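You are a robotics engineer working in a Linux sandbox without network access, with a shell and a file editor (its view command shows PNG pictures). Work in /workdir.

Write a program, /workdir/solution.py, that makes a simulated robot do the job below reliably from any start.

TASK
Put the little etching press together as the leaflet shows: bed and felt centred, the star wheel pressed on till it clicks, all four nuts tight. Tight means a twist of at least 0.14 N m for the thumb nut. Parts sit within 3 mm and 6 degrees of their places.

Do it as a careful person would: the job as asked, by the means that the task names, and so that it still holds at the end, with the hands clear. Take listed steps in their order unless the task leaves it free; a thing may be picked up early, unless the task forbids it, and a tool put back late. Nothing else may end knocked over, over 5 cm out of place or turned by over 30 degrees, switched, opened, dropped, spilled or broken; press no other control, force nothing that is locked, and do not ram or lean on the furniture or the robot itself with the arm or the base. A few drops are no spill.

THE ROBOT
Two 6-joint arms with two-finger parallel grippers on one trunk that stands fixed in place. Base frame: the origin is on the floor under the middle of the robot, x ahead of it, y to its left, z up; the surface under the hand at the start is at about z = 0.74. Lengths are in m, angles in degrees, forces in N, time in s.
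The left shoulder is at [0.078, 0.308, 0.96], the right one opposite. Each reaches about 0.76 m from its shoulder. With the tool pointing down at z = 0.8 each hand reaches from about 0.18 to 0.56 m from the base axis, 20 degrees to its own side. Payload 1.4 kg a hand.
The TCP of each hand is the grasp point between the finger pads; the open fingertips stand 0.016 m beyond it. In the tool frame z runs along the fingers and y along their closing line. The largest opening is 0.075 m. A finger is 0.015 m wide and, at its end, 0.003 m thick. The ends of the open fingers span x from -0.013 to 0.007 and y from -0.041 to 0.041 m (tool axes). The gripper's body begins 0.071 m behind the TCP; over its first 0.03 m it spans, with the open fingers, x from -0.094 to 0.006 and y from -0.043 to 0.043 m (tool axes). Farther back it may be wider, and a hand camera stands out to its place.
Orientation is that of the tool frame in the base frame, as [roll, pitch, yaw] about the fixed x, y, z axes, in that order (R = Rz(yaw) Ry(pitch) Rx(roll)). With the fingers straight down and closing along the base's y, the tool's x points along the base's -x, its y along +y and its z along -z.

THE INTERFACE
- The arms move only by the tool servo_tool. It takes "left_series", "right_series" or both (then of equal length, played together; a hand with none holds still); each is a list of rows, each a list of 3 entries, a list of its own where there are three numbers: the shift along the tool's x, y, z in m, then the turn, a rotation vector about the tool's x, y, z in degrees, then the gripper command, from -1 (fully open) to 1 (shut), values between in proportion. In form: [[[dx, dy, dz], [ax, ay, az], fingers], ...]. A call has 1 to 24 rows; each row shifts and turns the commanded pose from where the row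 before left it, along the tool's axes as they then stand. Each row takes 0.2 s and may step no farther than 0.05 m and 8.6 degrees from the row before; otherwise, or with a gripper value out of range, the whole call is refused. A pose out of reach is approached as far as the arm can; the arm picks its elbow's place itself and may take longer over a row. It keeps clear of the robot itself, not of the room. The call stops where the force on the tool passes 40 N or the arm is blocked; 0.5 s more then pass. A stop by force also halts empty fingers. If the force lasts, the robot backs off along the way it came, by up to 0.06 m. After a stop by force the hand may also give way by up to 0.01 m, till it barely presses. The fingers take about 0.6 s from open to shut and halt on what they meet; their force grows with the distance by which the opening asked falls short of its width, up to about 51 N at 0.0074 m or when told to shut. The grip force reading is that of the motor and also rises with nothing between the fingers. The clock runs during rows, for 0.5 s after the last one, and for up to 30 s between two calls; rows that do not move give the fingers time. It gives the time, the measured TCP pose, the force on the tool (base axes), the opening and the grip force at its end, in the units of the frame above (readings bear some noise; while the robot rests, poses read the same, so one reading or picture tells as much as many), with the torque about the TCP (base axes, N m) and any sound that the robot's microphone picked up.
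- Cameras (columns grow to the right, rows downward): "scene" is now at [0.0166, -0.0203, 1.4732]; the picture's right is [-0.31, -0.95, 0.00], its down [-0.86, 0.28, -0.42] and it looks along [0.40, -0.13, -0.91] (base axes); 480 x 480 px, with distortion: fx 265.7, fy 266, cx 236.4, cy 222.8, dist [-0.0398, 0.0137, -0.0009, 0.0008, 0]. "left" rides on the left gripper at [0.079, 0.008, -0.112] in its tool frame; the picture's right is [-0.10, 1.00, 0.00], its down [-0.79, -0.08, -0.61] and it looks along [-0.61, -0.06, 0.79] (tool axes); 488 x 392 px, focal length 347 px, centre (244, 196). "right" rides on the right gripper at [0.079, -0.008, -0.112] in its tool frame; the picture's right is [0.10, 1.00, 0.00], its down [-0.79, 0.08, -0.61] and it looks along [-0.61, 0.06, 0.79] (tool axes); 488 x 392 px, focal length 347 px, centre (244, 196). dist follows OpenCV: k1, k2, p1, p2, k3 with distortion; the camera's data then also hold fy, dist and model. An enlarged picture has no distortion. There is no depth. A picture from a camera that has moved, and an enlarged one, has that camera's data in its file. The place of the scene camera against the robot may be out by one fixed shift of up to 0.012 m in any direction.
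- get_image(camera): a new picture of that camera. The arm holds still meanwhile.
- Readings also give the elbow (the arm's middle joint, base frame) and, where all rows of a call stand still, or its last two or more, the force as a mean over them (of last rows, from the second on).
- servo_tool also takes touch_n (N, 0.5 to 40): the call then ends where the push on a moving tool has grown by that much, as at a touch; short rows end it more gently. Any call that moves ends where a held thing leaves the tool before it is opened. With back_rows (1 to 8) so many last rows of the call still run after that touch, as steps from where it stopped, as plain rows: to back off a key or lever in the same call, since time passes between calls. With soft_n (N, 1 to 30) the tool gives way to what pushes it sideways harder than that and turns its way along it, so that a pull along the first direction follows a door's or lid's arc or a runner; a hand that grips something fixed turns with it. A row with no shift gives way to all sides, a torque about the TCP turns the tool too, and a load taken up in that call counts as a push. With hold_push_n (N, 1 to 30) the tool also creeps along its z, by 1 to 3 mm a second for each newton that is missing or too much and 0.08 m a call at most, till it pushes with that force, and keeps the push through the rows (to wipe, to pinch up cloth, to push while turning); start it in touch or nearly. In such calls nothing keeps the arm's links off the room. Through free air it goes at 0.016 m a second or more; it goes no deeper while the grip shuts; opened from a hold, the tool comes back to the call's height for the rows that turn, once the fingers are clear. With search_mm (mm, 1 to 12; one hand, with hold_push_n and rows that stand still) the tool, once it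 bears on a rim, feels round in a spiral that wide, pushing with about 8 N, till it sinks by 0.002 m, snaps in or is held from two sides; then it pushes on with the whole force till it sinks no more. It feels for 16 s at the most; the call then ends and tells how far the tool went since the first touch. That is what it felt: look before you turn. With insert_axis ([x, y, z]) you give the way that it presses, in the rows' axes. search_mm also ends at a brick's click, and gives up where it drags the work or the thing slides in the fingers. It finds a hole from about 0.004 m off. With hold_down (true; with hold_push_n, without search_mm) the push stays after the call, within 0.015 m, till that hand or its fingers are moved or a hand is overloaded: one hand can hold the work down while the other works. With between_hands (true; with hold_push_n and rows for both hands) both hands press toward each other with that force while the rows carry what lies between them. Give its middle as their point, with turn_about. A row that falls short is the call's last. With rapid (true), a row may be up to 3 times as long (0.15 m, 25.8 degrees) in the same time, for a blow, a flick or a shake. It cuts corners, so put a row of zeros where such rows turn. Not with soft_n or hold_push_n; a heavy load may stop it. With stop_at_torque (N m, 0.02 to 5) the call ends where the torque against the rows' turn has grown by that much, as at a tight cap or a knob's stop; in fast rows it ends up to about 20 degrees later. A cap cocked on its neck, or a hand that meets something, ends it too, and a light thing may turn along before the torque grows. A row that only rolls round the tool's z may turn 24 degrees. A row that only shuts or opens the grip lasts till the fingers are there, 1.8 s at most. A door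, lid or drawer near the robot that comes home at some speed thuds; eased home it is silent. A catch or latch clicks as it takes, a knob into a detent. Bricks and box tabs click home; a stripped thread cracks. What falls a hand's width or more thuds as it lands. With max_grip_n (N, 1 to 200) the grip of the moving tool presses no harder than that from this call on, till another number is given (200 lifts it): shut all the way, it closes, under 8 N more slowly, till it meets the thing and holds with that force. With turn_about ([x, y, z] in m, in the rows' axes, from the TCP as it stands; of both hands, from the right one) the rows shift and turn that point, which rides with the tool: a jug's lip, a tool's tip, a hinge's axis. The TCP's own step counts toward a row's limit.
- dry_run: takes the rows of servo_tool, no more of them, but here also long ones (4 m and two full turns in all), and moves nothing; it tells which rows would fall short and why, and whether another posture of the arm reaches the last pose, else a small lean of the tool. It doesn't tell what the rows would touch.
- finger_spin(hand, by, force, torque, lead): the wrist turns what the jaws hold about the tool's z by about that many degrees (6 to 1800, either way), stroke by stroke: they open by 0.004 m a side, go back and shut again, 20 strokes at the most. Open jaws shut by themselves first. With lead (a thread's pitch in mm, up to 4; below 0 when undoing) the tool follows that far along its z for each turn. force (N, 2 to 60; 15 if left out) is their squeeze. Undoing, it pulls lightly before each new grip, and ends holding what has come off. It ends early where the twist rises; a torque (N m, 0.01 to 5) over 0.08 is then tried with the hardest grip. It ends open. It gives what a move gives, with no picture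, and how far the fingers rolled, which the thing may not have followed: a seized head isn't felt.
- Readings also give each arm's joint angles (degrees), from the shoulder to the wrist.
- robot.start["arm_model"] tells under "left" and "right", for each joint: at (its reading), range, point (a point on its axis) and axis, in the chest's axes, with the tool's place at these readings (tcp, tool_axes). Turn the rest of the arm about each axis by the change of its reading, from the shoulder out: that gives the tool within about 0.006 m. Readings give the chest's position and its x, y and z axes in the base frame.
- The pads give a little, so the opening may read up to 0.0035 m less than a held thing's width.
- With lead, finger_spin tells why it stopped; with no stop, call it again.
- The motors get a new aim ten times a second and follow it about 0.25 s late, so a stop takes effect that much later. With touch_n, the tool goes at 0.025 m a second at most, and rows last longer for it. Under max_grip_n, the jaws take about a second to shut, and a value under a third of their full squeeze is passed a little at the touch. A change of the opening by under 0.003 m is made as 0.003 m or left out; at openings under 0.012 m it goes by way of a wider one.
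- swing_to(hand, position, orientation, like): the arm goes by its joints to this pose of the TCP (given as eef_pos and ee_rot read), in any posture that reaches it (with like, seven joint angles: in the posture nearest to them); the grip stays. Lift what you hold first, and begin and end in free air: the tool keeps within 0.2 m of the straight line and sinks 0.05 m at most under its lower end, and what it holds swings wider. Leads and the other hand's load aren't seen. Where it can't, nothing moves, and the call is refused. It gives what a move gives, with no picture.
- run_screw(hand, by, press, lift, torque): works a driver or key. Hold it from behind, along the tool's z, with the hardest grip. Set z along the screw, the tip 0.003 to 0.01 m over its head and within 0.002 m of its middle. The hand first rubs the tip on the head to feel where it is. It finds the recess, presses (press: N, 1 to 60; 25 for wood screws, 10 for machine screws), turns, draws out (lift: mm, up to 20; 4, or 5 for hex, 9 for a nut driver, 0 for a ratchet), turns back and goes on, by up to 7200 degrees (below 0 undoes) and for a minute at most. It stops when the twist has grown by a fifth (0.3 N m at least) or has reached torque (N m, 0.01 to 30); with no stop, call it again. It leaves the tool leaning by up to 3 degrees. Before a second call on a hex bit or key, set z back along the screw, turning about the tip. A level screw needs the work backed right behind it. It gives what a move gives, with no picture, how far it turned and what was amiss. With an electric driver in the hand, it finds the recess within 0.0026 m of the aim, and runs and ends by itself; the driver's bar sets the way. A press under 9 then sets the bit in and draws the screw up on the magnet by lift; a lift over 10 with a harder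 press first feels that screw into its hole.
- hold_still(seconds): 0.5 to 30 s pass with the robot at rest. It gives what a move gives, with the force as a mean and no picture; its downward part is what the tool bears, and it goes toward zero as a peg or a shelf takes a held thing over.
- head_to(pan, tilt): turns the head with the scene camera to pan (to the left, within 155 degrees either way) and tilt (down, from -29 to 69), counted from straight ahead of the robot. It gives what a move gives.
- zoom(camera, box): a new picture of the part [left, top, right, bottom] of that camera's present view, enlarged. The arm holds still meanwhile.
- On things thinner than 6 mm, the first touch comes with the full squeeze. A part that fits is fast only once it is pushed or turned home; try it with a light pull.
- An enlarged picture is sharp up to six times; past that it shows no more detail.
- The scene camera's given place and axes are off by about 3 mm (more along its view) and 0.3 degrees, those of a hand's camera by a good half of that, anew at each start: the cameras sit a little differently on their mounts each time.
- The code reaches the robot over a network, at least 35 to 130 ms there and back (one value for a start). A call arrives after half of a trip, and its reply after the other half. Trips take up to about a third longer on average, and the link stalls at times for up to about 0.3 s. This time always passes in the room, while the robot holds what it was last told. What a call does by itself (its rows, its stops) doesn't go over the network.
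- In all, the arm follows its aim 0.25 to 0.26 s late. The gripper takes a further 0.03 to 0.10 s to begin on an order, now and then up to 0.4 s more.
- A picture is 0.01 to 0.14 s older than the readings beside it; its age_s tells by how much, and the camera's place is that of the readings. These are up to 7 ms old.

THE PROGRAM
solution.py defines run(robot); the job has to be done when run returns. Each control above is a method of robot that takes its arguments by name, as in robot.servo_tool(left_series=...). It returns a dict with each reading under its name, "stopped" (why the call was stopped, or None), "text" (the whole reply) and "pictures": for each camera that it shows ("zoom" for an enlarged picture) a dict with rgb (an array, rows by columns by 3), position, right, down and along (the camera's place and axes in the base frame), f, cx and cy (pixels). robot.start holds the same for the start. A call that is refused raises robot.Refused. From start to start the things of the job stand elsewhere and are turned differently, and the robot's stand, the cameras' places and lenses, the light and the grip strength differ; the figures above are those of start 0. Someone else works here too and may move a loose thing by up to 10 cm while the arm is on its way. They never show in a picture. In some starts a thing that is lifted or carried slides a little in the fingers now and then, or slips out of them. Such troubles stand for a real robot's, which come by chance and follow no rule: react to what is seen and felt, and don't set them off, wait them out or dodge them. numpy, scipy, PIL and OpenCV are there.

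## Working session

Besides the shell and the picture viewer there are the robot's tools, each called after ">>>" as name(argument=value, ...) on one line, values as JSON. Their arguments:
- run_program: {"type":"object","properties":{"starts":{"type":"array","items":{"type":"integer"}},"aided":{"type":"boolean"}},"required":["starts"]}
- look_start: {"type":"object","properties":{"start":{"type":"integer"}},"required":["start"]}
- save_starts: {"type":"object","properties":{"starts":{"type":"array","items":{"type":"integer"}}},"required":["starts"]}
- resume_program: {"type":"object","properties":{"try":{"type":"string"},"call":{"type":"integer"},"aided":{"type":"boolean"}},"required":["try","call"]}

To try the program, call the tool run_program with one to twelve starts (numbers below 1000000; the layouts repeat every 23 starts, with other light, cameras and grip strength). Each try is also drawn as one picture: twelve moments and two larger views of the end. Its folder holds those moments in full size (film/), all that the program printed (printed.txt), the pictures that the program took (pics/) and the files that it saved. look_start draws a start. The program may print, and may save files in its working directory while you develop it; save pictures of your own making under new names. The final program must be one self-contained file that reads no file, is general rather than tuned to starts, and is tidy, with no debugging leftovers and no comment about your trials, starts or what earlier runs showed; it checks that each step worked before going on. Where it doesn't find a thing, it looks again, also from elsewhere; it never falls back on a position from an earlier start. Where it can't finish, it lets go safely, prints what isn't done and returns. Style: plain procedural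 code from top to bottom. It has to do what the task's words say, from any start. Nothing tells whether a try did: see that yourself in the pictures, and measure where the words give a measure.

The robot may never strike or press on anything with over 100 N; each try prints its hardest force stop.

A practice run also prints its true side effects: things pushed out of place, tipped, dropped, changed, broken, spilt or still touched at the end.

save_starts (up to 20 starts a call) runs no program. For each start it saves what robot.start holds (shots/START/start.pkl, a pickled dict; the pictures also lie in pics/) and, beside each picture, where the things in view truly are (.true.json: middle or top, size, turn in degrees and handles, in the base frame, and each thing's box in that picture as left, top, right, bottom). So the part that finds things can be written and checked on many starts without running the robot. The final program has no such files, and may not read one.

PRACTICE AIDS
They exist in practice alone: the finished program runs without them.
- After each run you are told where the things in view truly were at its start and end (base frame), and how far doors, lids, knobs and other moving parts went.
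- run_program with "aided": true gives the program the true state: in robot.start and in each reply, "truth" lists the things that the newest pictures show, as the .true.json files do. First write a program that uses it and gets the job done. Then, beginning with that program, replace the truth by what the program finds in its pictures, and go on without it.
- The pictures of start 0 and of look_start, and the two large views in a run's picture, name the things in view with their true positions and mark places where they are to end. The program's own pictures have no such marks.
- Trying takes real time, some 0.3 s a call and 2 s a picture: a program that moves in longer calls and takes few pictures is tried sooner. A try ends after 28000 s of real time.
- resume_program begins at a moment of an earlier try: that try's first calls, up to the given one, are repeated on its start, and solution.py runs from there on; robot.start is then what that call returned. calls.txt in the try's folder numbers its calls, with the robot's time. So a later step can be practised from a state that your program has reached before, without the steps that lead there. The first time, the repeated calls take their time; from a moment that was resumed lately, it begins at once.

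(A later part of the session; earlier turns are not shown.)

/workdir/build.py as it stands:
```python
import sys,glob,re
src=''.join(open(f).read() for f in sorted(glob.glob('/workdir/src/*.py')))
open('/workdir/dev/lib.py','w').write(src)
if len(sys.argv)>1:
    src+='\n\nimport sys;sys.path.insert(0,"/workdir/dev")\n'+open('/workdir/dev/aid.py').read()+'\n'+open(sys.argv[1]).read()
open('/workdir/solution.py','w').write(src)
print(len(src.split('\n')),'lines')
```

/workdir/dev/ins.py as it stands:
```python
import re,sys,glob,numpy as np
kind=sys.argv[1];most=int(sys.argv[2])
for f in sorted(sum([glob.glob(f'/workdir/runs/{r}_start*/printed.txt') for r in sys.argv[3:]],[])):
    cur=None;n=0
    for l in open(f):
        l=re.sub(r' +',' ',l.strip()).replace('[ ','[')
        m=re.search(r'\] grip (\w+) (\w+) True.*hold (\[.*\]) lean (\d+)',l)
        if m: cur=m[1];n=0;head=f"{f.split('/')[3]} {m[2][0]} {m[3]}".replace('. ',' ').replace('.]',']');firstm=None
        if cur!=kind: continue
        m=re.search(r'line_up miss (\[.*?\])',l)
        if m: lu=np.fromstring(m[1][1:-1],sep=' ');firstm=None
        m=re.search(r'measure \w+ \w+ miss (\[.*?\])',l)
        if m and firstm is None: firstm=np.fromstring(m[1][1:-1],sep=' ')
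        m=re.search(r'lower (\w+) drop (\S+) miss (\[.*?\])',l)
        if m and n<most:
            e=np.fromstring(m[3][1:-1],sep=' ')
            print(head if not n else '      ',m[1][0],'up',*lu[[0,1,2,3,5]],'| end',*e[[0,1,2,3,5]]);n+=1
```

```bash
cd /workdir && python3 dev/ins.py drive 3 039; python3 dev/ins.py guide 3 039; grep -h "enter\|creep" runs/039_start*/printed.txt | cut -c1-200 | head -60
```

```text
039_start23 r [0 -11 12 -122 122 11] F up 0.4 1.6 -91.9 6.1 0.2 | end -1.9 -1.1 -77.3 5.6 1.7
039_start23 r [0 -11 12 -122 122 11] T up 0.2 2.0 -90.8 6.1 -0.0 | end 1.0 0.9 -40.3 0.2 0.2
039_start34 r [0 -11 12 -122 122 11] T up 0.4 -1.5 -92.5 -6.0 -0.1 | end 0.1 0.2 -37.6 0.6 -1.0
039_start23 r [0 2 15 122 122 -11] T up 0.2 0.8 -19.3 6.0 0.3 | end -0.1 1.1 -0.9 0.2 0.2
039_start23 l [0 1 12 127 127 -0] T up -0.0 1.9 -19.9 6.1 0.2 | end 0.1 -0.4 -1.2 -1.2 -0.2
039_start34 l [0 5 14 116 116 -21] T up 0.3 1.6 -18.1 5.9 -0.1 | end -1.0 0.6 0.2 0.2 -0.2
039_start34 l [0 -1 15 127 127 -0] T up -0.0 1.0 -19.1 6.2 0.5 | end -0.2 -1.2 0.0 -0.7 -0.3
[114 t258] enter False side 0 miss [   1.4    0.2 -136.7    0.1    0.2   -0.5] 
[129 t280] enter True side 0 miss [  -0.6   -1.3 -126.9   -0.     0.1   -0. ] 
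[145 t295] enter False side 0 miss [   2.6    0.8 -140.1    0.2    0.2   -0.1] 
[157 t307] enter True side 0 miss [  -1.     0.3 -127.9   -0.1   -0.1    0.1] 
[197 t375] enter False side 0 miss [   1.1   -0.7 -140.5   -0.     0.1   -0.1] 
[213 t398] enter True side 0 miss [   0.3    0.1 -126.9    0.3    0.1    0. ] 
[250 t472] creep None [-0.  -0.3 -1.9  0.   0.5  0.1] F [3.9 3.  1.8] 
[252 t472] enter True side 1 miss [-0.   1.3 -1.1  0.2  0.   0.1] 
[286 t533] creep None [ 2.3  1.1 -2.4  0.3 -0.   0.1] F [-2.7  5.1  1. ] 
[288 t533] enter True side 1 miss [ 0.4 -0.3 -1.6 -1.   0.   0.1] 
[320 t592] creep None [-2.6 -1.5 -8.1 -0.1  0.8  0.2] F [-4.5  2.7  9. ] 
[322 t592] enter False side 1 miss [ -1.9  -1.1 -77.3   5.6   0.    1.7] 
[356 t663] creep None [-0.8 -1.4 -0.2 -0.4  0.1 -0.1] F [ 2.1  3.6 -3.9] 
[358 t663] enter True side 1 miss [  0.5   0.8 -69.    0.7   0.    0.1] 
[119 t245] enter False side 0 miss [   0.5   -0.2 -136.9    0.3    0.3   -0.6] 
[137 t275] enter True side 0 miss [  -1.1   -0.3 -129.9    0.2    0.3   -0.2] 
[168 t324] enter False side 0 miss [   0.6    0.6 -138.2    0.5    0.3   -0.1] 
[185 t350] enter False side 0 miss [  -0.8    0.1 -137.5    0.6    0.2   -0.4] 
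[198 t364] enter False side 0 miss [   1.3    1.3 -137.4    0.4    0.3   -0.6] 
[211 t378] enter True side 0 miss [  -1.4    1.  -127.5   -0.     0.3    0.1] 
[241 t425] creep None [-1.5 -0.  -2.1  0.1  0.4  0.2] F [-7.2  1.4  0.3] 
[243 t425] enter True side 1 miss [-1.2  0.8 -2.6  0.4  0.   0.1] 
[274 t474] creep None [ 0.6  1.2 -1.3  0.2 -0.2 -0. ] F [-3.1  4.3 -0.7] 
[276 t474] enter True side 1 miss [ 0.2  0.4 -1.7 -0.2  0.  -0.6] 
[311 t536] creep None [-1.  -2.5 -3.2 -0.7  0.3 -0.1] F [-4.2 -6.  -4.1] 
[313 t536] enter True side -1 miss [ -0.2  -0.8 -71.8  -0.4   0.    0.1] 
```

```bash
cd /workdir && rm -f dev/until.txt dev/resume.txt && cat dev/stop.txt; python3 build.py dev/x_go.py && cmp solution.py dev/solution_039.py; cat dev/x_go.py; cat dev/aid.py | head -150
```

```text
none
3382 lines
import traceback,resource
_adv=advance
def advance(kind):
    if os.path.exists('/workdir/dev/until.txt') and kind in open('/workdir/dev/until.txt').read().split():
        log('UNTIL');sys.stdout.flush();raise SystemExit
    _adv(kind);save(kind)
_screw=screw
def screw(n,d):
    log('screw',n,d);_screw(n,d);save('screw')
_fh=free_hands
def free_hands():
    save('trouble?');_fh()
_T=Trouble.__init__
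def _init(s,*a):
    _T(s,*a)
    if 'look from' not in a[0]: log('TROUBLE',*a,[f.name for f in traceback.extract_stack()[-5:-1]])
Trouble.__init__=_init
_attempt=attempt
def attempt(step,*a,**k):
    def f(*a):
        try: step(*a)
        except Trouble: raise
        except Exception: log('EXCEPTION');traceback.print_exc(limit=-4,file=sys.stdout);raise
    return _attempt(f,*a,**k)
_gr=get_ready
def get_ready():
    if getattr(world,'calls0',0): return
    _gr();log(world.red,[spot(b.T) for b in world.boards],[p.kind for p in missing()]);save()
_wake,_lp,_pb=wake,list_parts,place_base
def wake(robot):
    if not restore(robot): _wake(Spy(robot));_lp()
def list_parts(): pass
def place_base():
    if not mounted(): _pb()
_run=run
def run(robot):
    _run(robot);save('end')
    log('END',[(q.kind,seat_miss(q,SEATS[q.kind][q.number]).round(1)[:3].tolist()) for q in mounted()])
    log(f'cpu {time.process_time():.0f} rss {resource.getrusage(0).ru_maxrss/1e3:.0f}')
import pickle,time,os,sys
np.set_printoptions(precision=2,suppress=True,linewidth=200)
NAMES={'press base':'base','side cheek':'cheek','guide roller':'guide','long drive roller':'drive','star wheel':'wheel','press bed':'bed','press felt':'felt','black top roller':'top','pressure block':'block','bridge bar':'bridge','thumb nut':'nut'}
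def draw(view,shape,T,things=(),k=1.0,img=None,col=(255,0,255)):
    if img is None: img=cv2.resize(view.rgb,None,fx=k,fy=k,interpolation=cv2.INTER_CUBIC)
    for u,v in edge_samples(shape,T,view,where(view.camera),things).uv*k-0.5: cv2.circle(img,(int(u*16),int(v*16)),8,col,-1,cv2.LINE_AA,4)
    return img
def sheet(ims,f,cols=2):
    h=max(i.shape[0] for i in ims);w=max(i.shape[1] for i in ims);M=np.zeros((h*((len(ims)+cols-1)//cols),w*cols,3),np.uint8)
    for k,i in enumerate(ims): M[k//cols*h:k//cols*h+i.shape[0],k%cols*w:k%cols*w+i.shape[1]]=i
    cv2.imwrite(f,M[...,::-1])

# ---- development logging
world.shots=[];world.calls=0
def log(*a):
    print(f"[{world.calls} t{world.now:.0f}]",*a,flush=True)
world.now=0;world.truth={}
class Spy:
    def __init__(s,r): s.r=r;s.start=r.start;s.Refused=r.Refused
    def __getattr__(s,n):
        def f(**k):
            if world.calls>3300: print('CAP');sys.stdout.flush();raise SystemExit
            r=getattr(s.r,n)(**k);world.calls+=1;world.now=r.get('time',world.now)
            for t in r.get('truth') or []: world.truth[t['name'],t.get('id',tuple(np.round(t['centre'],2)))]=t
            if r.get('truth'): world.newest=r['truth']
            if r.get('stopped'): log('  STOP',n,r['stopped'].split('; the commanded')[0].replace('the force on the tool changed by as much as was asked','touch'))
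            keys=('right joints allow','left joints allow','time:','left_','right_','chest','head pan','stopped')
            extra=[l for l in r['text'].split('\n') if l.strip() and not l.startswith(keys)]
            if n!='zoom' and extra: log('  TEXT',n,' | '.join(extra)[:400])
            return r
        return f
def snap(view,name,parts=None,k=None):
    img=None;k=k or 1.0
    img=cv2.resize(view.rgb,None,fx=k,fy=k,interpolation=cv2.INTER_CUBIC)
    for p in parts or [p for p in world.parts if p.found]:
        if (apply(inverse(where(view.camera))@where(p),p.shape.corners)[:,2]>20).all(): draw(view,p.shape,where(p),screens(p,view),k,img)
    cv2.putText(img,name,(4,16),0,.55,(255,255,0),2)
    cv2.imwrite(f'v_{world.calls:04d}_{name.replace(" ","_")}.jpg',img[...,::-1],[1,88])
def off_truth(p):
    c=spot(where(p),(p.shape.low+p.shape.high)/2);ts=[t for t in getattr(world,'newest',[]) if NAMES.get(t['name'])==p.kind]
    if not ts: return ''
    return min((c-np.array(t['centre'])*1000 for t in ts),key=norm).round(1)
if 'sight' in globals() and __name__!='off' and 'lib' not in sys.modules:
    _sight=sight
    def sight(part,view,*a,**k):
        before=where(part);ok=_sight(part,view,*a,**k);f=part.last
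        log('   see',view.camera.name,part.kind,ok,f'{f.score:.2f} n{f.amount:.0f}',f's{f.surprise:.1f} {f.step.round(1)}' if f.score else '',off_truth(part))
        return ok
    _look=look
    def look(camera,parts,*a,**k):
        r=_look(camera,parts,*a,**k);snap(world.view,camera.name+' '+parts[-1].kind,parts);return r
    _slide=slide
    def slide(arm,goal,*a,**k):
        r=_slide(arm,goal,*a,**k);log('   slide',arm.name,'miss',between(arm.tool,goal).round(1),'F',arm.force);return r

class Pk(pickle.Pickler):
    def persistent_id(s,o):
        if o is Record: return 'R'
        if isinstance(o,Spy): return 'robot'
        if o is getattr(world,'view',0) or o is getattr(world,'overview',0): return 'none'
        for k,v in SHAPES.items():
            if o is v: return k
    def reducer_override(s,o):
        if isinstance(o,Record): return (Record,(),o.__dict__)
        return NotImplemented
class Up(pickle.Unpickler):
    def persistent_load(s,k): return Record if k=='R' else None if k in('robot','none') else SHAPES[k]
def save(name=''):
    with open(f'ck_{world.calls:04d}.pkl','wb') as f: Pk(f).dump(world.__dict__)
    log('checkpoint',name)
def restore(robot):
    if not os.path.exists('/workdir/dev/resume.txt') or robot.start['time']==0: return False
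    t,n=open('/workdir/dev/resume.txt').read().split()
    world.__dict__.update(Up(open(f'/workdir/runs/{t}/ck_{int(n):04d}.pkl','rb')).load());world.robot=Spy(robot);world.calls0=world.calls
    log('restored',robot.start['time']);return True
def traced(name,show=None):
    f=globals()[name]
    def g(*a,**k):
        t0=time.process_time();r=f(*a,**k)
        log(name,show(r,*a,**k) if show else r,f'cpu{time.process_time()-t0:.0f}' if time.process_time()-t0>3 else '');return r
    globals()[name]=g
def P6(T): return between(np.eye(4),T).round(0)
if 'sight' in globals() and __name__!='off' and 'lib' not in sys.modules:
    traced('better_stances',lambda r,*k:f'{[P6(T)[[0,1,5]] for T in r[:2]]}')
    traced('grip',lambda r,p,c:f'{p.kind} {c.arm.name} {r} cost {c.cost:.1f} open {c.arm.opening:.1f} hold {P6(c.hold)} lean {angle_between(c.arm.tool[:3,2],-Z):.0f}')
    traced('lower',lambda r,a,p,*k:f'{r} drop {p.drop} miss {seat_miss(a.load,p.seat).round(1)}')
    traced('enter',lambda r,a,p,s,side:f'{r} side {side} miss {seat_miss(a.load,p.seat).round(1)}');traced('creep',lambda r,a,s:f'{r} {between(a.tool,s[-1]).round(1)} F {a.force}');traced('follow_load',lambda r,p,v,l:f'{p.kind} {P6(p.T)}')
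    traced('line_up',lambda r,a,s,*h:f'miss {seat_miss(a.load,s).round(1)}')
    traced('together',lambda r,A,H,p,*k:f'n {len(p)} {r} '+str([(between(a.tool,p[-1]@h).round(1),a.force) for a,h in zip(A,H)]))
    traced('haul',lambda r,c,p:f'miss {between(where(world.base),p[-1]).round(1)}')
    traced('put_down',lambda r,a,T:f'{P6(T)}')
    traced('release',lambda r,a,p:f'{p.number} '+str([(q.kind,seat_miss(q,SEATS[q.kind][q.number]).round(1)) for q in mounted() if q is world.latest]));traced('follow_base',lambda r,v:f'{r} {P6(world.base.T)}')
    _lg=let_go
    def let_go(a,*k): world.latest=a.load;_lg(a,*k)
    traced('draw_nearer',lambda r,p,*k:f'{r} {p.kind} {P6(where(p))}');traced('set_aside',lambda r,p,*k:f'{r} {p.kind} {P6(where(p))}');traced('register',lambda r,p,v,f:f'{p.kind} q{f.quality:.2f} {P6(where(p))}');traced('push_in',lambda r,a,*k,**kk:f'{r and r[:60]} {k} F {a.force} T {a.torque} miss {seat_miss(a.load,world.seat_now).round(1)}')
    traced('measure',lambda r,p,s,c:(setattr(world,'seat_now',s),f'{r} {p.kind} miss {seat_miss(p,s).round(1)} in hand {P6(p.T) if is_arm(p.on) else ""}')[1])
    traced('arrive',lambda r,a,g,u:f'{between(a.tool,g).round(1)}');traced('hold_down',lambda r,a,s:f'{r} F {a.force}')
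    _nr=note_reply;world.wrench=[]
    def note_reply(reply):
        r=_nr(reply)
        world.wrench.append((world.calls,bool(reply['stopped']),[(solve(a,a.aim),a.read.copy(),a.force,a.torque) for a in world.arms]))
        return r
```

>>> run_program(starts=[49,65,62,37,36,43])

```text
start 49: the program ran to its end; ended at 1944 s after 1348 calls; force stops 0; side effects: none; picture: runs/040_start49/film.png
truly, at the start (base frame, m): press base middle [0.511, 0.103, 0.817], turned -76.0 degrees; side cheek middle [0.655, 0.42, 0.805], turned -90.0 degrees; pressure block middle [0.507, 0.426, 0.763], turned -23.0 degrees; bridge bar middle [0.575, 0.42, 0.762], turned -90.0 degrees; guide roller middle [0.5, 0.33, 0.756], turned -90.0 degrees; side cheek middle [0.655, 0.31, 0.805], turned -90.0 degrees; pressure block middle [0.36, 0.406, 0.751], turned -105.0 degrees; bridge bar middle [0.575, 0.31, 0.762], turned -90.0 degrees; guide roller middle [0.5, 0.278, 0.756], turned -90.0 degrees; long drive roller middle [0.464, -0.073, 0.764], turned -92.0 degrees; black top roller middle [0.474, -0.135, 0.764], turned -92.0 degrees; press bed middle [0.646, -0.157, 0.762], turned -92.0 degrees; press felt middle [0.563, -0.185, 0.759], turned -92.0 degrees; star wheel middle [0.452, -0.222, 0.765], turned -47.0 degrees; thumb nut middle [0.484, 0.494, 0.751], turned 176.0 degrees; thumb nut middle [0.38, 0.492, 0.752], turned -126.0 degrees
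truly, at the end (base frame, m): press base middle [0.511, 0.103, 0.817], turned -76.0 degrees; side cheek middle [0.473, 0.093, 0.812], turned -76.0 degrees; pressure block middle [0.507, 0.426, 0.763], turned -23.0 degrees; bridge bar middle [0.575, 0.42, 0.762], turned -90.0 degrees; guide roller middle [0.53, 0.027, 0.806], turned -76.0 degrees; side cheek middle [0.548, 0.111, 0.812], turned -76.0 degrees; pressure block middle [0.36, 0.406, 0.751], turned -105.0 degrees; bridge bar middle [0.575, 0.31, 0.762], turned -90.0 degrees; guide roller middle [0.492, 0.179, 0.806], turned -76.0 degrees; long drive roller middle [0.501, 0.1, 0.798], turned -76.0 degrees; black top roller middle [0.476, -0.478, 0.755], turned -150.0 degrees; press bed middle [0.48, -0.333, 0.745], turned -180.0 degrees; press felt middle [0.548, -0.18, 0.759], turned -103.0 degrees; star wheel middle [0.44, 0.084, 0.798], turned 104.0 degrees; thumb nut middle [0.484, 0.494, 0.75], turned 175.0 degrees; thumb nut middle [0.38, 0.492, 0.752], turned -126.0 degrees
 7.2]
[1326 t1914]    slide right miss [-0.3  0.2  6.4 -0.  -0.1  0. ] F [-0.9  0.1 -1.3]
[1327 t1914]    see right bed True 0.86 n224 s0.6 [ 0.1  1.6 -0.4 -0.7  0.3 -0.1] 
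[1327 t1914] put_down [ 480. -332.  745.    0.    0.    0.] 
[1327 t1914] set_aside True bed [ 481. -331.  745.   -1.    0.    0.] 
[1327 t1914] checkpoint bed
[1327 t1914] set_aside False bed [ 481. -331.  745.   -1.    0.    0.] 
[1327 t1914] draw_nearer False bed [ 481. -331.  745.   -1.    0.    0.] 
[1330 t1917]    see right bed True 0.86 n227 s0.4 [ 0.2  0.2 -0.5 -0.1 -0.1 -0.1] 
[1331 t1918]    slide right miss [ 2.7  0.3  4.3 -0.1 -0.6 -0.1] F [ 4.8 -1.2 -1.2]
[1332 t1920] arrive [ 1.   1.1  1.6  0.1 -0.1 -0.1] 
[1333 t1920]    see right bed True 0.85 n188 s2.6 [ 0.1 -1.2 -0.3 -0.1  0.2  0. ] 
[1334 t1923] arrive [ 0.8 -0.6  0.6 -0.2 -0.3  0.2] 
[1335 t1924]    slide right miss [-1.  -0.2 -1.8 -0.1  0.2  0.1] F [0.2 0.  1.2]
[1336 t1925]    slide right miss [-0.1 -0.2  1.5 -0.1  0.1  0. ] F [-0.1  0.3  0.9]
[1337 t1927] grip bed right True cost 50.0 open 55.4 hold [  1.   0.  15.   0. 180.   0.] lean 1 
[1338 t1929]    slide right miss [ 0.6 -0.1  5.9 -0.  -0.2 -0.1] F [ 0.7 -0.3 -3.1]
[1339 t1929]    see right bed True 0.85 n140 s2.5 [ 0.   3.4 -0.1  0.8  0.1  0. ] 
[1341 t1930]    see right bed True 0.85 n140 s0.3 [ 0.   0.1 -0.   0.   0.   0. ] 
[1342 t1931]    slide right miss [-1.5 -1.  -2.8 -0.1  0.7  0.1] F [ 0.2 -0.8 -0.3]
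[1343 t1934]    slide right miss [ 1.5  0.3 -2.8  0.  -0.1 -0. ] F [-2.6 -0.2  5.3]
[1346 t1938]    slide right miss [-0.3 -0.3  3.9 -0.  -0.1 -0. ] F [ 1.1 -0.7 -1.9]
[1347 t1938]    see right bed True 0.86 n223 s0.5 [ 0.3  0.3 -0.1 -1.   0.4  0.1] 
[1347 t1938] put_down [ 480. -332.  745.    0.    0.    0.] 
[1347 t1938] set_aside True bed [ 479. -332.  745.   -1.    0.    0.] 
[1347 t1938] checkpoint bed
[1347 t1938] TROUBLE no headway with the bed ['attempt', 'attempt', 'f', 'mount']
Trouble: no headway with the bed
[1347 t1938] checkpoint trouble?
Not done: a bed is not in its place; a felt is not in its place; a top is not in its place; a block is not in its place; a bridge is not in its place; a nut is not in its place; a nut is not tight; a nut is not tight; a nut is not tight; a nut is not tight
[1348 t1944] checkpoint end
[1348 t1944] END [('cheek', [-0.0, -0.1, 0.7]), ('cheek', [-0.9, -1.8, 0.7]), ('guide', [-0.7, 0.5, -0.7]), ('guide', [0.5, 0.5, 0.2]), ('drive', [-0.1, -0.0, -0.2]), ('wheel', [0.2, 0.7, 0.7])]
[1348 t1944] cpu 142 rss 506

start 65: the program ran to its end; ended at 1298 s after 640 calls; force stops 0; side effects: ep wheel on the floor; picture: runs/040_start65/film.png
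truly, at the start (base frame, m): press base middle [0.513, 0.097, 0.817], turned -103.0 degrees; side cheek middle [0.655, 0.42, 0.805], turned -90.0 degrees; pressure block middle [0.524, 0.472, 0.763], turned 38.0 degrees; bridge bar middle [0.575, 0.42, 0.762], turned -90.0 degrees; guide roller middle [0.5, 0.33, 0.756], turned -90.0 degrees; side cheek middle [0.655, 0.31, 0.805], turned -90.0 degrees; pressure block middle [0.47, 0.411, 0.763], turned 118.0 degrees; bridge bar middle [0.575, 0.31, 0.762], turned -90.0 degrees; guide roller middle [0.5, 0.278, 0.756], turned -90.0 degrees; long drive roller middle [0.451, -0.076, 0.764], turned -89.0 degrees; black top roller middle [0.463, -0.137, 0.764], turned -89.0 degrees; press bed middle [0.636, -0.153, 0.762], turned -89.0 degrees; press felt middle [0.554, -0.184, 0.759], turned -89.0 degrees; star wheel middle [0.434, -0.242, 0.765], turned 26.0 degrees; thumb nut middle [0.446, 0.467, 0.756], turned -85.0 degrees; thumb nut middle [0.395, 0.393, 0.756], turned -120.0 degrees
truly, at the end (base frame, m): press base middle [0.397, 0.109, 0.817], turned -88.0 degrees; side cheek middle [0.358, 0.107, 0.812], turned -88.0 degrees; pressure block middle [0.524, 0.472, 0.763], turned 38.0 degrees; bridge bar middle [0.575, 0.42, 0.762], turned -90.0 degrees; guide roller middle [0.4, 0.031, 0.806], turned -88.0 degrees; side cheek middle [0.435, 0.11, 0.812], turned -88.0 degrees; pressure block middle [0.47, 0.411, 0.763], turned 118.0 degrees; bridge bar middle [0.546, 0.177, 0.745], turned 88.0 degrees; guide roller middle [0.394, 0.186, 0.806], turned -88.0 degrees; long drive roller middle [0.385, 0.108, 0.798], turned -87.0 degrees; black top roller middle [0.463, -0.137, 0.764], turned -89.0 degrees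; press bed middle [0.636, -0.153, 0.762], turned -89.0 degrees; press felt middle [0.554, -0.184, 0.759], turned -89.0 degrees; thumb nut middle [0.446, 0.467, 0.756], turned -85.0 degrees; thumb nut middle [0.395, 0.393, 0.756], turned -120.0 degrees; thumb nut middle [0.415, 0.284, 0.756], turned 7.0 degrees
.9  1.2 -0.  -0.1 -0. ] 
[619 t1270]    see scene nut True 0.80 n65 s0.6 [-1.1 -0.7  1.8  0.1 -0.1 -0.2] 
[635 t1270] follow_base False [390. 121. 747.  -0.   0. -85.] 
[635 t1270]    see scene bed True 0.84 n331 s1.0 [-8.   1.4  9.2  0.   0.1 -0.1] 
[635 t1270]    see scene bridge True 0.86 n141 s1.2 [-0.1  0.6 -0.5  0.2 -0.2  0. ] 
[635 t1270]    see scene bridge True 0.85 n143 s0.6 [ 4.9  4.  -6.4  0.1 -0.1  0.1] 
[635 t1270]    see scene felt True 0.84 n255 s0.6 [ 7.4 -2.2 -9.9  0.1  0.  -0. ] 
[635 t1270]    see scene top True 0.77 n95 s0.7 [ 3.6 -0.9 -6.  -0.   0.3 -0.1] 
[635 t1270]    see scene block True 0.83 n124 s1.1 [  6.7   6.3 -11.4   0.4  -0.4  -0.1] 
[635 t1270]    see scene block True 0.80 n134 s0.8 [ 6.1  6.  -9.2  0.4 -0.3  0.1] 
[635 t1270]    see scene nut True 0.83 n66 s0.3 [-2.1 -2.4  4.3 -0.   0.1  0.3] 
[635 t1270]    see scene nut True 0.81 n65 s0.3 [-0.4 -0.4  0.5  0.  -0.1  0. ] 
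[635 t1270]    see scene nut True 0.82 n65 s0.5 [-1.5 -1.   2.5 -0.  -0.1 -0.2] 
[635 t1270]    see scene nut True 0.83 n63 s0.6 [ 1.2  2.1 -2.5 -0.  -0.3 -0. ] 
[638 t1290] register wheel q0.60 [ 715.  351.  782.   34. -141.  -38.] 
[640 t1298] set_aside False wheel [ 715.  351.  782.   34. -141.  -38.] 
[640 t1298] draw_nearer False wheel [ 715.  351.  782.   34. -141.  -38.] 
[640 t1298] EXCEPTION
Traceback (most recent call last):
  File "solution.py", line 3348, in advance
    _adv(kind);save(kind)
    ~~~~^^^^^^
  File "solution.py", line 2885, in advance
    fetched = fetch(strays[:1] or loose, number)
  File "solution.py", line 2861, in fetch
    return get_at(loose[0], shunned_by_base(), where(world.base))
  File "solution.py", line 2470, in get_at
    world.phantoms += [spot(where(part))] * part.doubtful
                      ~~~~~~~~~~~~~~~~~~~~^~~~~~~~~~~~~~~
TypeError: can't multiply sequence by non-int of type 'numpy.bool'
Trouble: can't multiply sequence by non-int of type 'numpy.bool'
[640 t1298] checkpoint trouble?
Not done: a wheel is not in its place; a bed is not in its place; a felt is not in its place; a top is not in its place; a block is not in its place; a bridge is not in its place; a nut is not in its place; the wheel has not clicked; a nut is not tight; a nut is not tight; a nut is not tight; a nut is not tight
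[640 t1298] checkpoint end
[640 t1298] END [('cheek', [0.6, 0.3, -0.1]), ('cheek', [-0.0, -0.5, -0.2]), ('guide', [0.7, 1.5, 0.1]), ('guide', [-0.8, 0.5, 0.2]), ('drive', [-0.6, 1.3, 1.2])]
[640 t1298] cpu 236 rss 608

start 62: the program ran to its end; ended at 829 s after 489 calls; force stops 0; side effects: none; picture: runs/040_start62/film.png
truly, at the start (base frame, m): press base middle [0.548, 0.049, 0.817], turned 7.0 degrees; side cheek middle [0.705, 0.32, 0.805], turned -90.0 degrees; pressure block middle [0.564, 0.341, 0.763], turned -100.0 degrees; bridge bar middle [0.606, 0.331, 0.758], turned -85.0 degrees; guide roller middle [0.55, 0.23, 0.756], turned -90.0 degrees; side cheek middle [0.705, 0.21, 0.805], turned -90.0 degrees; pressure block middle [0.513, 0.28, 0.763], turned -79.0 degrees; bridge bar middle [0.625, 0.21, 0.762], turned -90.0 degrees; guide roller middle [0.55, 0.178, 0.756], turned -90.0 degrees; long drive roller middle [0.522, -0.181, 0.764], turned -91.0 degrees; black top roller middle [0.532, -0.243, 0.764], turned -91.0 degrees; press bed middle [0.704, -0.264, 0.762], turned -91.0 degrees; press felt middle [0.621, -0.292, 0.759], turned -91.0 degrees; star wheel middle [0.495, -0.342, 0.765], turned -101.0 degrees; thumb nut middle [0.426, 0.339, 0.752], turned -84.0 degrees; thumb nut middle [0.468, 0.294, 0.756], turned -90.0 degrees
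truly, at the end (base frame, m): press base middle [0.502, 0.029, 0.817], turned 9.0 degrees; side cheek middle [0.496, 0.067, 0.812], turned -171.0 degrees; pressure block middle [0.563, 0.341, 0.763], turned -100.0 degrees; bridge bar middle [0.606, 0.331, 0.758], turned -85.0 degrees; guide roller middle [0.579, 0.042, 0.806], turned -171.0 degrees; side cheek middle [0.509, -0.009, 0.812], turned -171.0 degrees; pressure block middle [0.512, 0.28, 0.763], turned -79.0 degrees; bridge bar middle [0.648, 0.249, 0.754], turned -30.0 degrees; guide roller middle [0.425, 0.017, 0.806], turned -171.0 degrees; long drive roller middle [0.505, 0.019, 0.798], turned 9.0 degrees; black top roller middle [0.494, -0.543, 0.755], turned 180.0 degrees; press bed middle [0.664, -0.248, 0.762], turned -122.0 degrees; press felt middle [0.582, -0.274, 0.757], turned -122.0 degrees; star wheel middle [0.515, -0.042, 0.798], turned -171.0 degrees; thumb nut middle [0.426, 0.339, 0.752], turned -84.0 degrees; thumb nut middle [0.467, 0.294, 0.756], turned -90.0 degrees
~~~~^^^^^^
  File "solution.py", line 2885, in advance
    fetched = fetch(strays[:1] or loose, number)
  File "solution.py", line 2861, in fetch
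    return get_at(loose[0], shunned_by_base(), where(world.base))
  File "solution.py", line 2470, in get_at
    world.phantoms += [spot(where(part))] * part.doubtful
                      ~~~~~~~~~~~~~~~~~~~~^~~~~~~~~~~~~~~
TypeError: can't multiply sequence by non-int of type 'numpy.bool'
Trouble: can't multiply sequence by non-int of type 'numpy.bool'
[487 t823] checkpoint trouble?
[489 t823] follow_base False [506.  30. 745.   0.   0.   8.] 
[489 t823]    see scene felt True 0.84 n239 s0.1 [-0.8  0.4  1.2  0.  -0.   0. ] 
[489 t823]    see scene top True 0.80 n161 s0.8 [  9.7 -12.  -16.4   0.    0.    0.1] 
[489 t823] register bed q0.84 [ 669. -253.  758.   -0.    0.   57.] 
[489 t823] set_aside False bed [ 669. -253.  758.   -0.    0.   57.] 
[489 t823] draw_nearer False bed [ 669. -253.  758.   -0.    0.   57.] 
[489 t823] set_aside False bed [ 669. -253.  758.   -0.    0.   57.] 
[489 t823] set_aside False felt [ 585. -277.  756.    3.   -4.   57.] 
[489 t823] draw_nearer False felt [ 585. -277.  756.    3.   -4.   57.] 
[489 t823] set_aside False felt [ 585. -277.  756.    3.   -4.   57.] 
[489 t823] draw_nearer False bed [ 669. -253.  758.   -0.    0.   57.] 
[489 t823] EXCEPTION
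Traceback (most recent call last):
  File "solution.py", line 3348, in advance
    _adv(kind);save(kind)
    ~~~~^^^^^^
  File "solution.py", line 2885, in advance
    fetched = fetch(strays[:1] or loose, number)
  File "solution.py", line 2861, in fetch
    return get_at(loose[0], shunned_by_base(), where(world.base))
  File "solution.py", line 2470, in get_at
    world.phantoms += [spot(where(part))] * part.doubtful
                      ~~~~~~~~~~~~~~~~~~~~^~~~~~~~~~~~~~~
TypeError: can't multiply sequence by non-int of type 'numpy.bool'
Trouble: can't multiply sequence by non-int of type 'numpy.bool'
[489 t823] checkpoint trouble?
Not done: a bed is not in its place; a felt is not in its place; a top is not in its place; a block is not in its place; a bridge is not in its place; a nut is not in its place; a nut is not tight; a nut is not tight; a nut is not tight; a nut is not tight
[489 t823] checkpoint end
[489 t823] END [('cheek', [-0.7, 0.8, 0.1]), ('cheek', [-0.7, 1.1, 0.1]), ('guide', [0.4, -0.9, -0.4]), ('guide', [-0.6, -0.2, 0.2]), ('drive', [-1.1, 0.3, 1.8]), ('wheel', [-0.5, 0.7, -1.8])]
[489 t823] cpu 113 rss 489

start 37: the program ran to its end; ended at 2428 s after 1498 calls; force stops 0; side effects: none; picture: runs/040_start37/film.png
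truly, at the start (base frame, m): press base middle [0.572, -0.06, 0.817], turned -155.0 degrees; side cheek middle [0.655, 0.27, 0.805], turned -90.0 degrees; pressure block middle [0.5, 0.273, 0.763], turned -103.0 degrees; bridge bar middle [0.574, 0.294, 0.761], turned -150.0 degrees; guide roller middle [0.5, 0.18, 0.756], turned -90.0 degrees; side cheek middle [0.655, 0.16, 0.805], turned -90.0 degrees; pressure block middle [0.382, 0.235, 0.754], turned -177.0 degrees; bridge bar middle [0.575, 0.16, 0.762], turned -90.0 degrees; guide roller middle [0.5, 0.128, 0.756], turned -90.0 degrees; long drive roller middle [0.46, -0.234, 0.764], turned -88.0 degrees; black top roller middle [0.473, -0.296, 0.764], turned -88.0 degrees; press bed middle [0.646, -0.308, 0.762], turned -88.0 degrees; press felt middle [0.564, -0.341, 0.759], turned -88.0 degrees; star wheel middle [0.456, -0.384, 0.765], turned -43.0 degrees; thumb nut middle [0.396, 0.294, 0.756], turned -8.0 degrees; thumb nut middle [0.446, 0.227, 0.756], turned -121.0 degrees
truly, at the end (base frame, m): press base middle [0.419, -0.043, 0.817], turned -105.0 degrees; side cheek middle [0.456, -0.054, 0.812], turned -105.0 degrees; pressure block middle [0.499, 0.274, 0.763], turned -102.0 degrees; bridge bar middle [0.573, 0.295, 0.761], turned -151.0 degrees; guide roller middle [0.4, -0.119, 0.806], turned -105.0 degrees; side cheek middle [0.382, -0.034, 0.812], turned -105.0 degrees; pressure block middle [0.382, 0.235, 0.754], turned -177.0 degrees; bridge bar middle [0.574, 0.161, 0.762], turned -90.0 degrees; guide roller middle [0.44, 0.032, 0.806], turned -105.0 degrees; long drive roller middle [0.409, -0.041, 0.798], turned -105.0 degrees; black top roller middle [0.394, -0.55, 0.755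], turned -151.0 degrees; press bed middle [0.622, -0.31, 0.762], turned -90.0 degrees; press felt middle [0.565, -0.341, 0.759], turned -88.0 degrees; star wheel middle [0.348, -0.025, 0.798], turned 75.0 degrees; thumb nut middle [0.395, 0.294, 0.756], turned -7.0 degrees; thumb nut middle [0.445, 0.227, 0.756], turned -120.0 degrees
57. -477.  747.   -0.    0.    0.] cpu4
[1477 t2393] checkpoint bed
[1477 t2393] set_aside False bed [ 625. -306.  758.   -0.   -0.   91.] 
[1477 t2393] draw_nearer False bed [ 625. -306.  758.   -0.   -0.   91.] 
[1477 t2393] set_aside False bed [ 625. -306.  758.   -0.   -0.   91.] 
[1477 t2393] set_aside False felt [ 566. -335.  759.   -1.    1.   92.] 
[1477 t2393] draw_nearer False felt [ 566. -335.  759.   -1.    1.   92.] 
[1477 t2393] set_aside False felt [ 566. -335.  759.   -1.    1.   92.] 
[1480 t2400]    see right nut True 0.79 n198 s0.3 [-0.3 -0.4 -0.1 -0.1  0.2  0.1] 
[1481 t2402]    slide right miss [-0.8  0.3  1.5  0.1  0.1 -0.2] F [-3.9  1.   1.1]
[1482 t2404] arrive [ 0.4  0.8  1.  -0.1 -0.  -0.2] 
[1483 t2404]    see right nut True 0.78 n199 s0.8 [-0.2  0.3 -0.4  0.2 -0.   0.1] 
[1484 t2406] arrive [-1.  -0.4 -0.6  0.2  0.  -0. ] 
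[1485 t2408] arrive [ 0.4 -0.6  0.6 -0.1 -0.3  0.1] 
[1486 t2410]    slide right miss [-1.1  0.8 -1.  -0.1  0.2  0.1] F [0.2 1.1 0.7]
[1487 t2411] grip nut right True cost 6.6 open 22.4 hold [ -0.  -0.  16. -69. 166.   0.] lean 0 
[1488 t2414]    slide right miss [ 0.7 -0.2  4.1 -0.  -0.2 -0. ] F [ 3.6 -0.7 -2. ]
[1489 t2414]    see right nut True 0.78 n143 s0.6 [-0.2  0.6  0.4  0.   0.1 -0. ] 
[1491 t2415]    see right nut True 0.77 n143 s0.1 [-0.  -0.   0.1  0.  -0.   0. ] 
[1492 t2416]    slide right miss [-0.9  0.3 -3.5  0.2  0.4 -0.4] F [ 0.9 -0.1  0.6]
[1493 t2418]    slide right miss [-0.4 -0.1 -2.8 -0.1 -0.   0. ] F [-3.6  1.9  8.1]
[1496 t2423]    slide right miss [-0.5  0.1  5.6 -0.  -0.2 -0. ] F [ 2.1 -1.9 -0.9]
[1497 t2423]    see right nut True 0.81 n196 s0.6 [ 0.9 -0.6  1.2 -0.4  0.2  0. ] 
[1497 t2423] put_down [ 456. -476.  747.    0.    0.    0.] 
[1497 t2423] set_aside True nut [ 458. -476.  747.   -0.    0.   -0.] cpu4
[1497 t2423] checkpoint bed
[1497 t2423] TROUBLE no headway with the bed ['attempt', 'attempt', 'f', 'mount']
Trouble: no headway with the bed
[1497 t2423] checkpoint trouble?
Not done: a bed is not in its place; a felt is not in its place; a top is not in its place; a block is not in its place; a bridge is not in its place; a nut is not in its place; a nut is not tight; a nut is not tight; a nut is not tight; a nut is not tight
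[1498 t2428] checkpoint end
[1498 t2428] END [('cheek', [-0.7, -0.1, -0.1]), ('cheek', [-0.7, -0.5, 0.4]), ('guide', [1.0, 0.4, 0.5]), ('guide', [-0.4, -0.5, -1.9]), ('drive', [0.4, -1.5, 1.1]), ('wheel', [0.1, 0.2, 0.2])]
[1498 t2428] cpu 432 rss 496

start 36: the program ran to its end; ended at 2628 s after 1388 calls; force stops 0; side effects: none; picture: runs/040_start36/film.png
truly, at the start (base frame, m): press base middle [0.534, -0.055, 0.817], turned -80.0 degrees; side cheek middle [0.595, 0.27, 0.805], turned -87.0 degrees; pressure block middle [0.434, 0.291, 0.763], turned -87.0 degrees; bridge bar middle [0.515, 0.265, 0.762], turned -87.0 degrees; guide roller middle [0.445, 0.172, 0.756], turned -87.0 degrees; side cheek middle [0.601, 0.16, 0.805], turned -87.0 degrees; pressure block middle [0.347, 0.165, 0.763], turned 135.0 degrees; bridge bar middle [0.505, 0.342, 0.745], turned -178.0 degrees; guide roller middle [0.448, 0.12, 0.756], turned -87.0 degrees; long drive roller middle [0.407, -0.229, 0.764], turned -92.0 degrees; black top roller middle [0.416, -0.292, 0.764], turned -92.0 degrees; press bed middle [0.588, -0.315, 0.762], turned -92.0 degrees; press felt middle [0.505, -0.342, 0.759], turned -92.0 degrees; star wheel middle [0.394, -0.378, 0.765], turned -47.0 degrees; thumb nut middle [0.45, 0.236, 0.756], turned 56.0 degrees; thumb nut middle [0.394, 0.308, 0.756], turned -174.0 degrees
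truly, at the end (base frame, m): press base middle [0.402, -0.01, 0.817], turned -17.0 degrees; side cheek middle [0.413, 0.027, 0.812], turned 163.0 degrees; pressure block middle [0.413, 0.027, 0.862], turned 163.0 degrees; bridge bar middle [0.412, 0.026, 0.881], turned 165.0 degrees; guide roller middle [0.328, 0.013, 0.806], turned 163.0 degrees; side cheek middle [0.391, -0.047, 0.812], turned 164.0 degrees; pressure block middle [0.391, -0.046, 0.862], turned 164.0 degrees; bridge bar middle [0.39, -0.047, 0.881], turned 164.0 degrees; guide roller middle [0.476, -0.031, 0.806], turned -17.0 degrees; long drive roller middle [0.399, -0.02, 0.798], turned -17.0 degrees; black top roller middle [0.403, -0.01, 0.842], turned -17.0 degrees; press bed middle [0.401, -0.011, 0.818], turned 164.0 degrees; press felt middle [0.401, -0.01, 0.825], turned 164.0 degrees; star wheel middle [0.382, -0.08, 0.798], turned 163.0 degrees; thumb nut middle [0.386, 0.034, 0.895], turned -1.0 degrees; thumb nut middle [0.364, -0.039, 0.895], turned -91.0 degrees
 -0.02  0.29] [-0.1 -1.8  2.6] open 22.2 [ 1.2 -1.  -1.  -0.2 -0.   2.1] h 1.79
[1377 t2601] stroke 3 - 145.0 [ 0.12 -0.06  0.4 ] [-1.3 -1.4  1. ] open 22.6 [ 0.9 -1.4 -1.  -0.   0.2  2. ] h 1.79
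[1380 t2605]    slide right miss [-1.2 -1.1  1.5 -0.1  0.2 -0. ] F [ 0.3  0.4 -1.1]
[1380 t2605] checkpoint screw
[1383 t2614]    see scene base True 0.73 n644 s2.3 [-4.4 -0.1  6.8  0.2  0.1  0.1] 
[1383 t2614]    see scene cheek True 0.77 n145 s2.6 [-7.7 -1.5 14.2 -0.1 -0.2 -0.2] 
[1383 t2614]    see scene cheek True 0.77 n251 s1.9 [-0.6  0.5  0.5 -0.  -0.1  0.2] 
[1383 t2614]    see scene bridge True 0.80 n134 s2.4 [-4.9 -1.   6.7 -0.   0.1 -0.3] 
[1383 t2614]    see scene bridge True 0.77 n131 s2.8 [-9.3  0.6 16.2  0.7  0.   0.1] 
[1383 t2614]    see scene felt True 0.81 n229 s2.9 [-2.8  0.3  3.1 -0.2 -0.7 -0.3] 
[1383 t2614]    see scene drive False 0.78 n17 s2.1 [-0.5  0.1 -0.3  0.1 -0.  -0.2] 
[1383 t2614]    see scene bed True 0.77 n241 s0.6 [-1.1 -0.2  0.   1.6 -1.4 -0.5] 
[1383 t2614] measure True bed miss [ 1.2  1.3  0.6 -1.   0.5 -1. ] in hand  
[1386 t2621]    see right base True 0.72 n562 s2.3 [-0.2 -1.2 -0.4  0.  -0.1  0.1] 
[1386 t2621]    see right cheek True 0.77 n44 s1.0 [ 0.1  1.6 -1.   0.   0.   0.1] 
[1386 t2621]    see right cheek True 0.80 n337 s1.4 [-0.  -0.2  0.1 -0.1  0.1 -0.1] 
[1386 t2621]    see right bridge True 0.79 n83 s0.9 [-0.   0.7 -0.1 -0.1 -0.1  0. ] 
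[1386 t2621]    see right bridge True 0.83 n101 s2.1 [-0.2  1.6 -0.6 -0.1 -0.3  0.1] 
[1386 t2621]    see right felt True 0.79 n139 s2.4 [ 1.  -1.7  0.7 -0.1  0.2  0.2] 
[1386 t2621]    see right drive False 0.70 n25 s1.4 [ 0.2  0.1 -0.3  0.  -0.   0.1] 
[1386 t2621]    see right bed True 0.80 n229 s0.5 [ 0.9  0.4 -0.2 -0.9  1.3  0.2] 
[1386 t2621] measure True bed miss [ 0.4  0.8  0.7  0.3 -0.5 -1.2] in hand  
[1388 t2628] centre [[-0.4, -0.8, 0.0], [-1.3, 0.0, 0.0]]
[1388 t2628] checkpoint trouble?
The press is put together.
[1388 t2628] checkpoint end
[1388 t2628] END [('cheek', [-0.6, -1.0, -0.2]), ('cheek', [-0.5, 0.5, 0.0]), ('bed', [0.4, 0.8, 0.7]), ('bridge', [-0.3, -0.6, 1.3]), ('bridge', [0.0, 1.2, 0.7]), ('felt', [1.3, -0.0, 1.0]), ('guide', [-0.2, 0.1, -0.3]), ('guide', [1.1, -1.1, -1.6]), ('drive', [0.3, 1.2, -0.5]), ('top', [-0.1, 0.0, 0.7]), ('wheel', [0.2, 1.0, 0.8]), ('block', [-0.2, -0.6, 0.0]), ('block', [-0.2, -0.1, 0.1]), ('nut', [0.5, 0.3, 0.1]), ('nut', [-0.3, 1.5, -1.7]), ('nut', [-0.4, 1.3, -1.4]), ('nut', [-0.3, -0.0, -1.5])]
[1388 t2628] cpu 176 rss 503

start 43: the program ran to its end; ended at 2399 s after 1342 calls; force stops 0; side effects: none; picture: runs/040_start43/film.png
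truly, at the start (base frame, m): press base middle [0.531, -0.057, 0.817], turned -128.0 degrees; side cheek middle [0.655, 0.27, 0.805], turned -90.0 degrees; pressure block middle [0.495, 0.3, 0.763], turned -90.0 degrees; bridge bar middle [0.566, 0.294, 0.761], turned -78.0 degrees; guide roller middle [0.5, 0.18, 0.756], turned -90.0 degrees; side cheek middle [0.655, 0.16, 0.805], turned -90.0 degrees; pressure block middle [0.404, 0.207, 0.763], turned 60.0 degrees; bridge bar middle [0.575, 0.16, 0.762], turned -90.0 degrees; guide roller middle [0.5, 0.128, 0.756], turned -90.0 degrees; long drive roller middle [0.468, -0.236, 0.764], turned -90.0 degrees; black top roller middle [0.48, -0.298, 0.764], turned -90.0 degrees; press bed middle [0.652, -0.315, 0.762], turned -90.0 degrees; press felt middle [0.57, -0.345, 0.759], turned -90.0 degrees; star wheel middle [0.46, -0.385, 0.765], turned -45.0 degrees; thumb nut middle [0.377, 0.254, 0.752], turned -91.0 degrees; thumb nut middle [0.457, 0.238, 0.756], turned -83.0 degrees
truly, at the end (base frame, m): press base middle [0.443, -0.036, 0.817], turned -105.0 degrees; side cheek middle [0.48, -0.046, 0.812], turned -105.0 degrees; pressure block middle [0.38, -0.009, 0.821], turned 54.0 degrees; bridge bar middle [0.565, 0.294, 0.761], turned -78.0 degrees; guide roller middle [0.464, 0.04, 0.806], turned -105.0 degrees; side cheek middle [0.406, -0.025, 0.812], turned -105.0 degrees; pressure block middle [0.48, -0.045, 0.862], turned -105.0 degrees; bridge bar middle [0.575, 0.16, 0.762], turned -90.0 degrees; guide roller middle [0.423, -0.111, 0.806], turned -105.0 degrees; long drive roller middle [0.433, -0.032, 0.798], turned -106.0 degrees; black top roller middle [0.442, -0.035, 0.842], turned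 -105.0 degrees; press bed middle [0.441, -0.036, 0.818], turned 75.0 degrees; press felt middle [0.444, -0.036, 0.825], turned -105.0 degrees; star wheel middle [0.373, -0.015, 0.798], turned 74.0 degrees; thumb nut middle [0.377, 0.254, 0.752], turned -91.0 degrees; thumb nut middle [0.456, 0.238, 0.756], turned -83.0 degrees
bridge False 0.00 n0  
[1315 t2303]    see right nut True 0.82 n40 s1.3 [-1.2 -1.8  0.5 -0.1  0.   0. ] 
[1315 t2303]    see right nut True 0.66 n43 s0.7 [ 0.8  1.4 -2.  -0.  -0.   0. ] 
[1328 t2350]    see left bridge True 0.81 n59 s1.9 [-0.3  0.9 -0.2 -1.1  0.  -1.1] 
[1328 t2350]    see left bridge True 0.86 n137 s1.1 [ 0.3  0.5  0.1  0.1 -0.2 -0.2] 
[1328 t2350]    see left nut True 0.87 n43 s1.7 [ 0.8  0.3  0.6  0.1 -0.  -0.3] 
[1334 t2370]    see right bridge True 0.83 n102 s3.4 [ 3.6 -1.3  0.1 -0.8  0.1 -0.3] 
[1334 t2370]    see right bridge True 0.85 n56 s1.7 [ 2.8  3.4 -1.9 -0.   0.1  0.1] 
[1334 t2370]    see right nut True 0.82 n64 s2.9 [-2.  -0.4  1.5  0.1  0.1 -0. ] 
[1334 t2370]    see right nut True 0.78 n64 s1.6 [-0.7 -0.8  1.2  0.   0.   0. ] 
[1334 t2370]    see right nut True 0.71 n62 s0.3 [-0.3 -0.9  0.5  0.  -0.1 -0. ] 
[1340 t2390]    see right bridge False 0.00 n0  
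[1340 t2390]    see right bridge False 0.00 n0  
[1340 t2390]    see right nut True 0.81 n26 s1.0 [-2.6 -7.6  4.2 -0.1  0.1 -0.1] 
[1340 t2390] register block q0.65 [ 400.   28.  774. -124.  -76.  -52.] 
[1342 t2399] set_aside False block [ 400.   28.  774. -124.  -76.  -52.] cpu5
[1342 t2399] draw_nearer False block [ 400.   28.  774. -124.  -76.  -52.] 
[1342 t2399] EXCEPTION
Traceback (most recent call last):
  File "solution.py", line 3348, in advance
    _adv(kind);save(kind)
    ~~~~^^^^^^
  File "solution.py", line 2885, in advance
    fetched = fetch(strays[:1] or loose, number)
  File "solution.py", line 2861, in fetch
    return get_at(loose[0], shunned_by_base(), where(world.base))
  File "solution.py", line 2470, in get_at
    world.phantoms += [spot(where(part))] * part.doubtful
                      ~~~~~~~~~~~~~~~~~~~~^~~~~~~~~~~~~~~
TypeError: can't multiply sequence by non-int of type 'numpy.bool'
Trouble: can't multiply sequence by non-int of type 'numpy.bool'
[1342 t2399] checkpoint trouble?
Not done: a block is not in its place; a bridge is not in its place; a nut is not in its place; the bed is not in the middle; a nut is not tight; a nut is not tight; a nut is not tight; a nut is not tight
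[1342 t2399] checkpoint end
[1342 t2399] END [('cheek', [-0.2, -0.9, -0.4]), ('cheek', [-0.1, 0.0, -0.1]), ('bed', [-3.2, 0.5, -1.0]), ('felt', [1.6, -0.8, 0.7]), ('guide', [-0.6, 0.6, -0.0]), ('guide', [1.0, 0.3, -0.4]), ('drive', [0.1, 0.2, -0.1]), ('top', [0.1, 0.7, 0.9]), ('wheel', [0.1, -0.2, -0.1]), ('block', [0.5, -0.4, -0.0])]
[1342 t2399] cpu 319 rss 682
```

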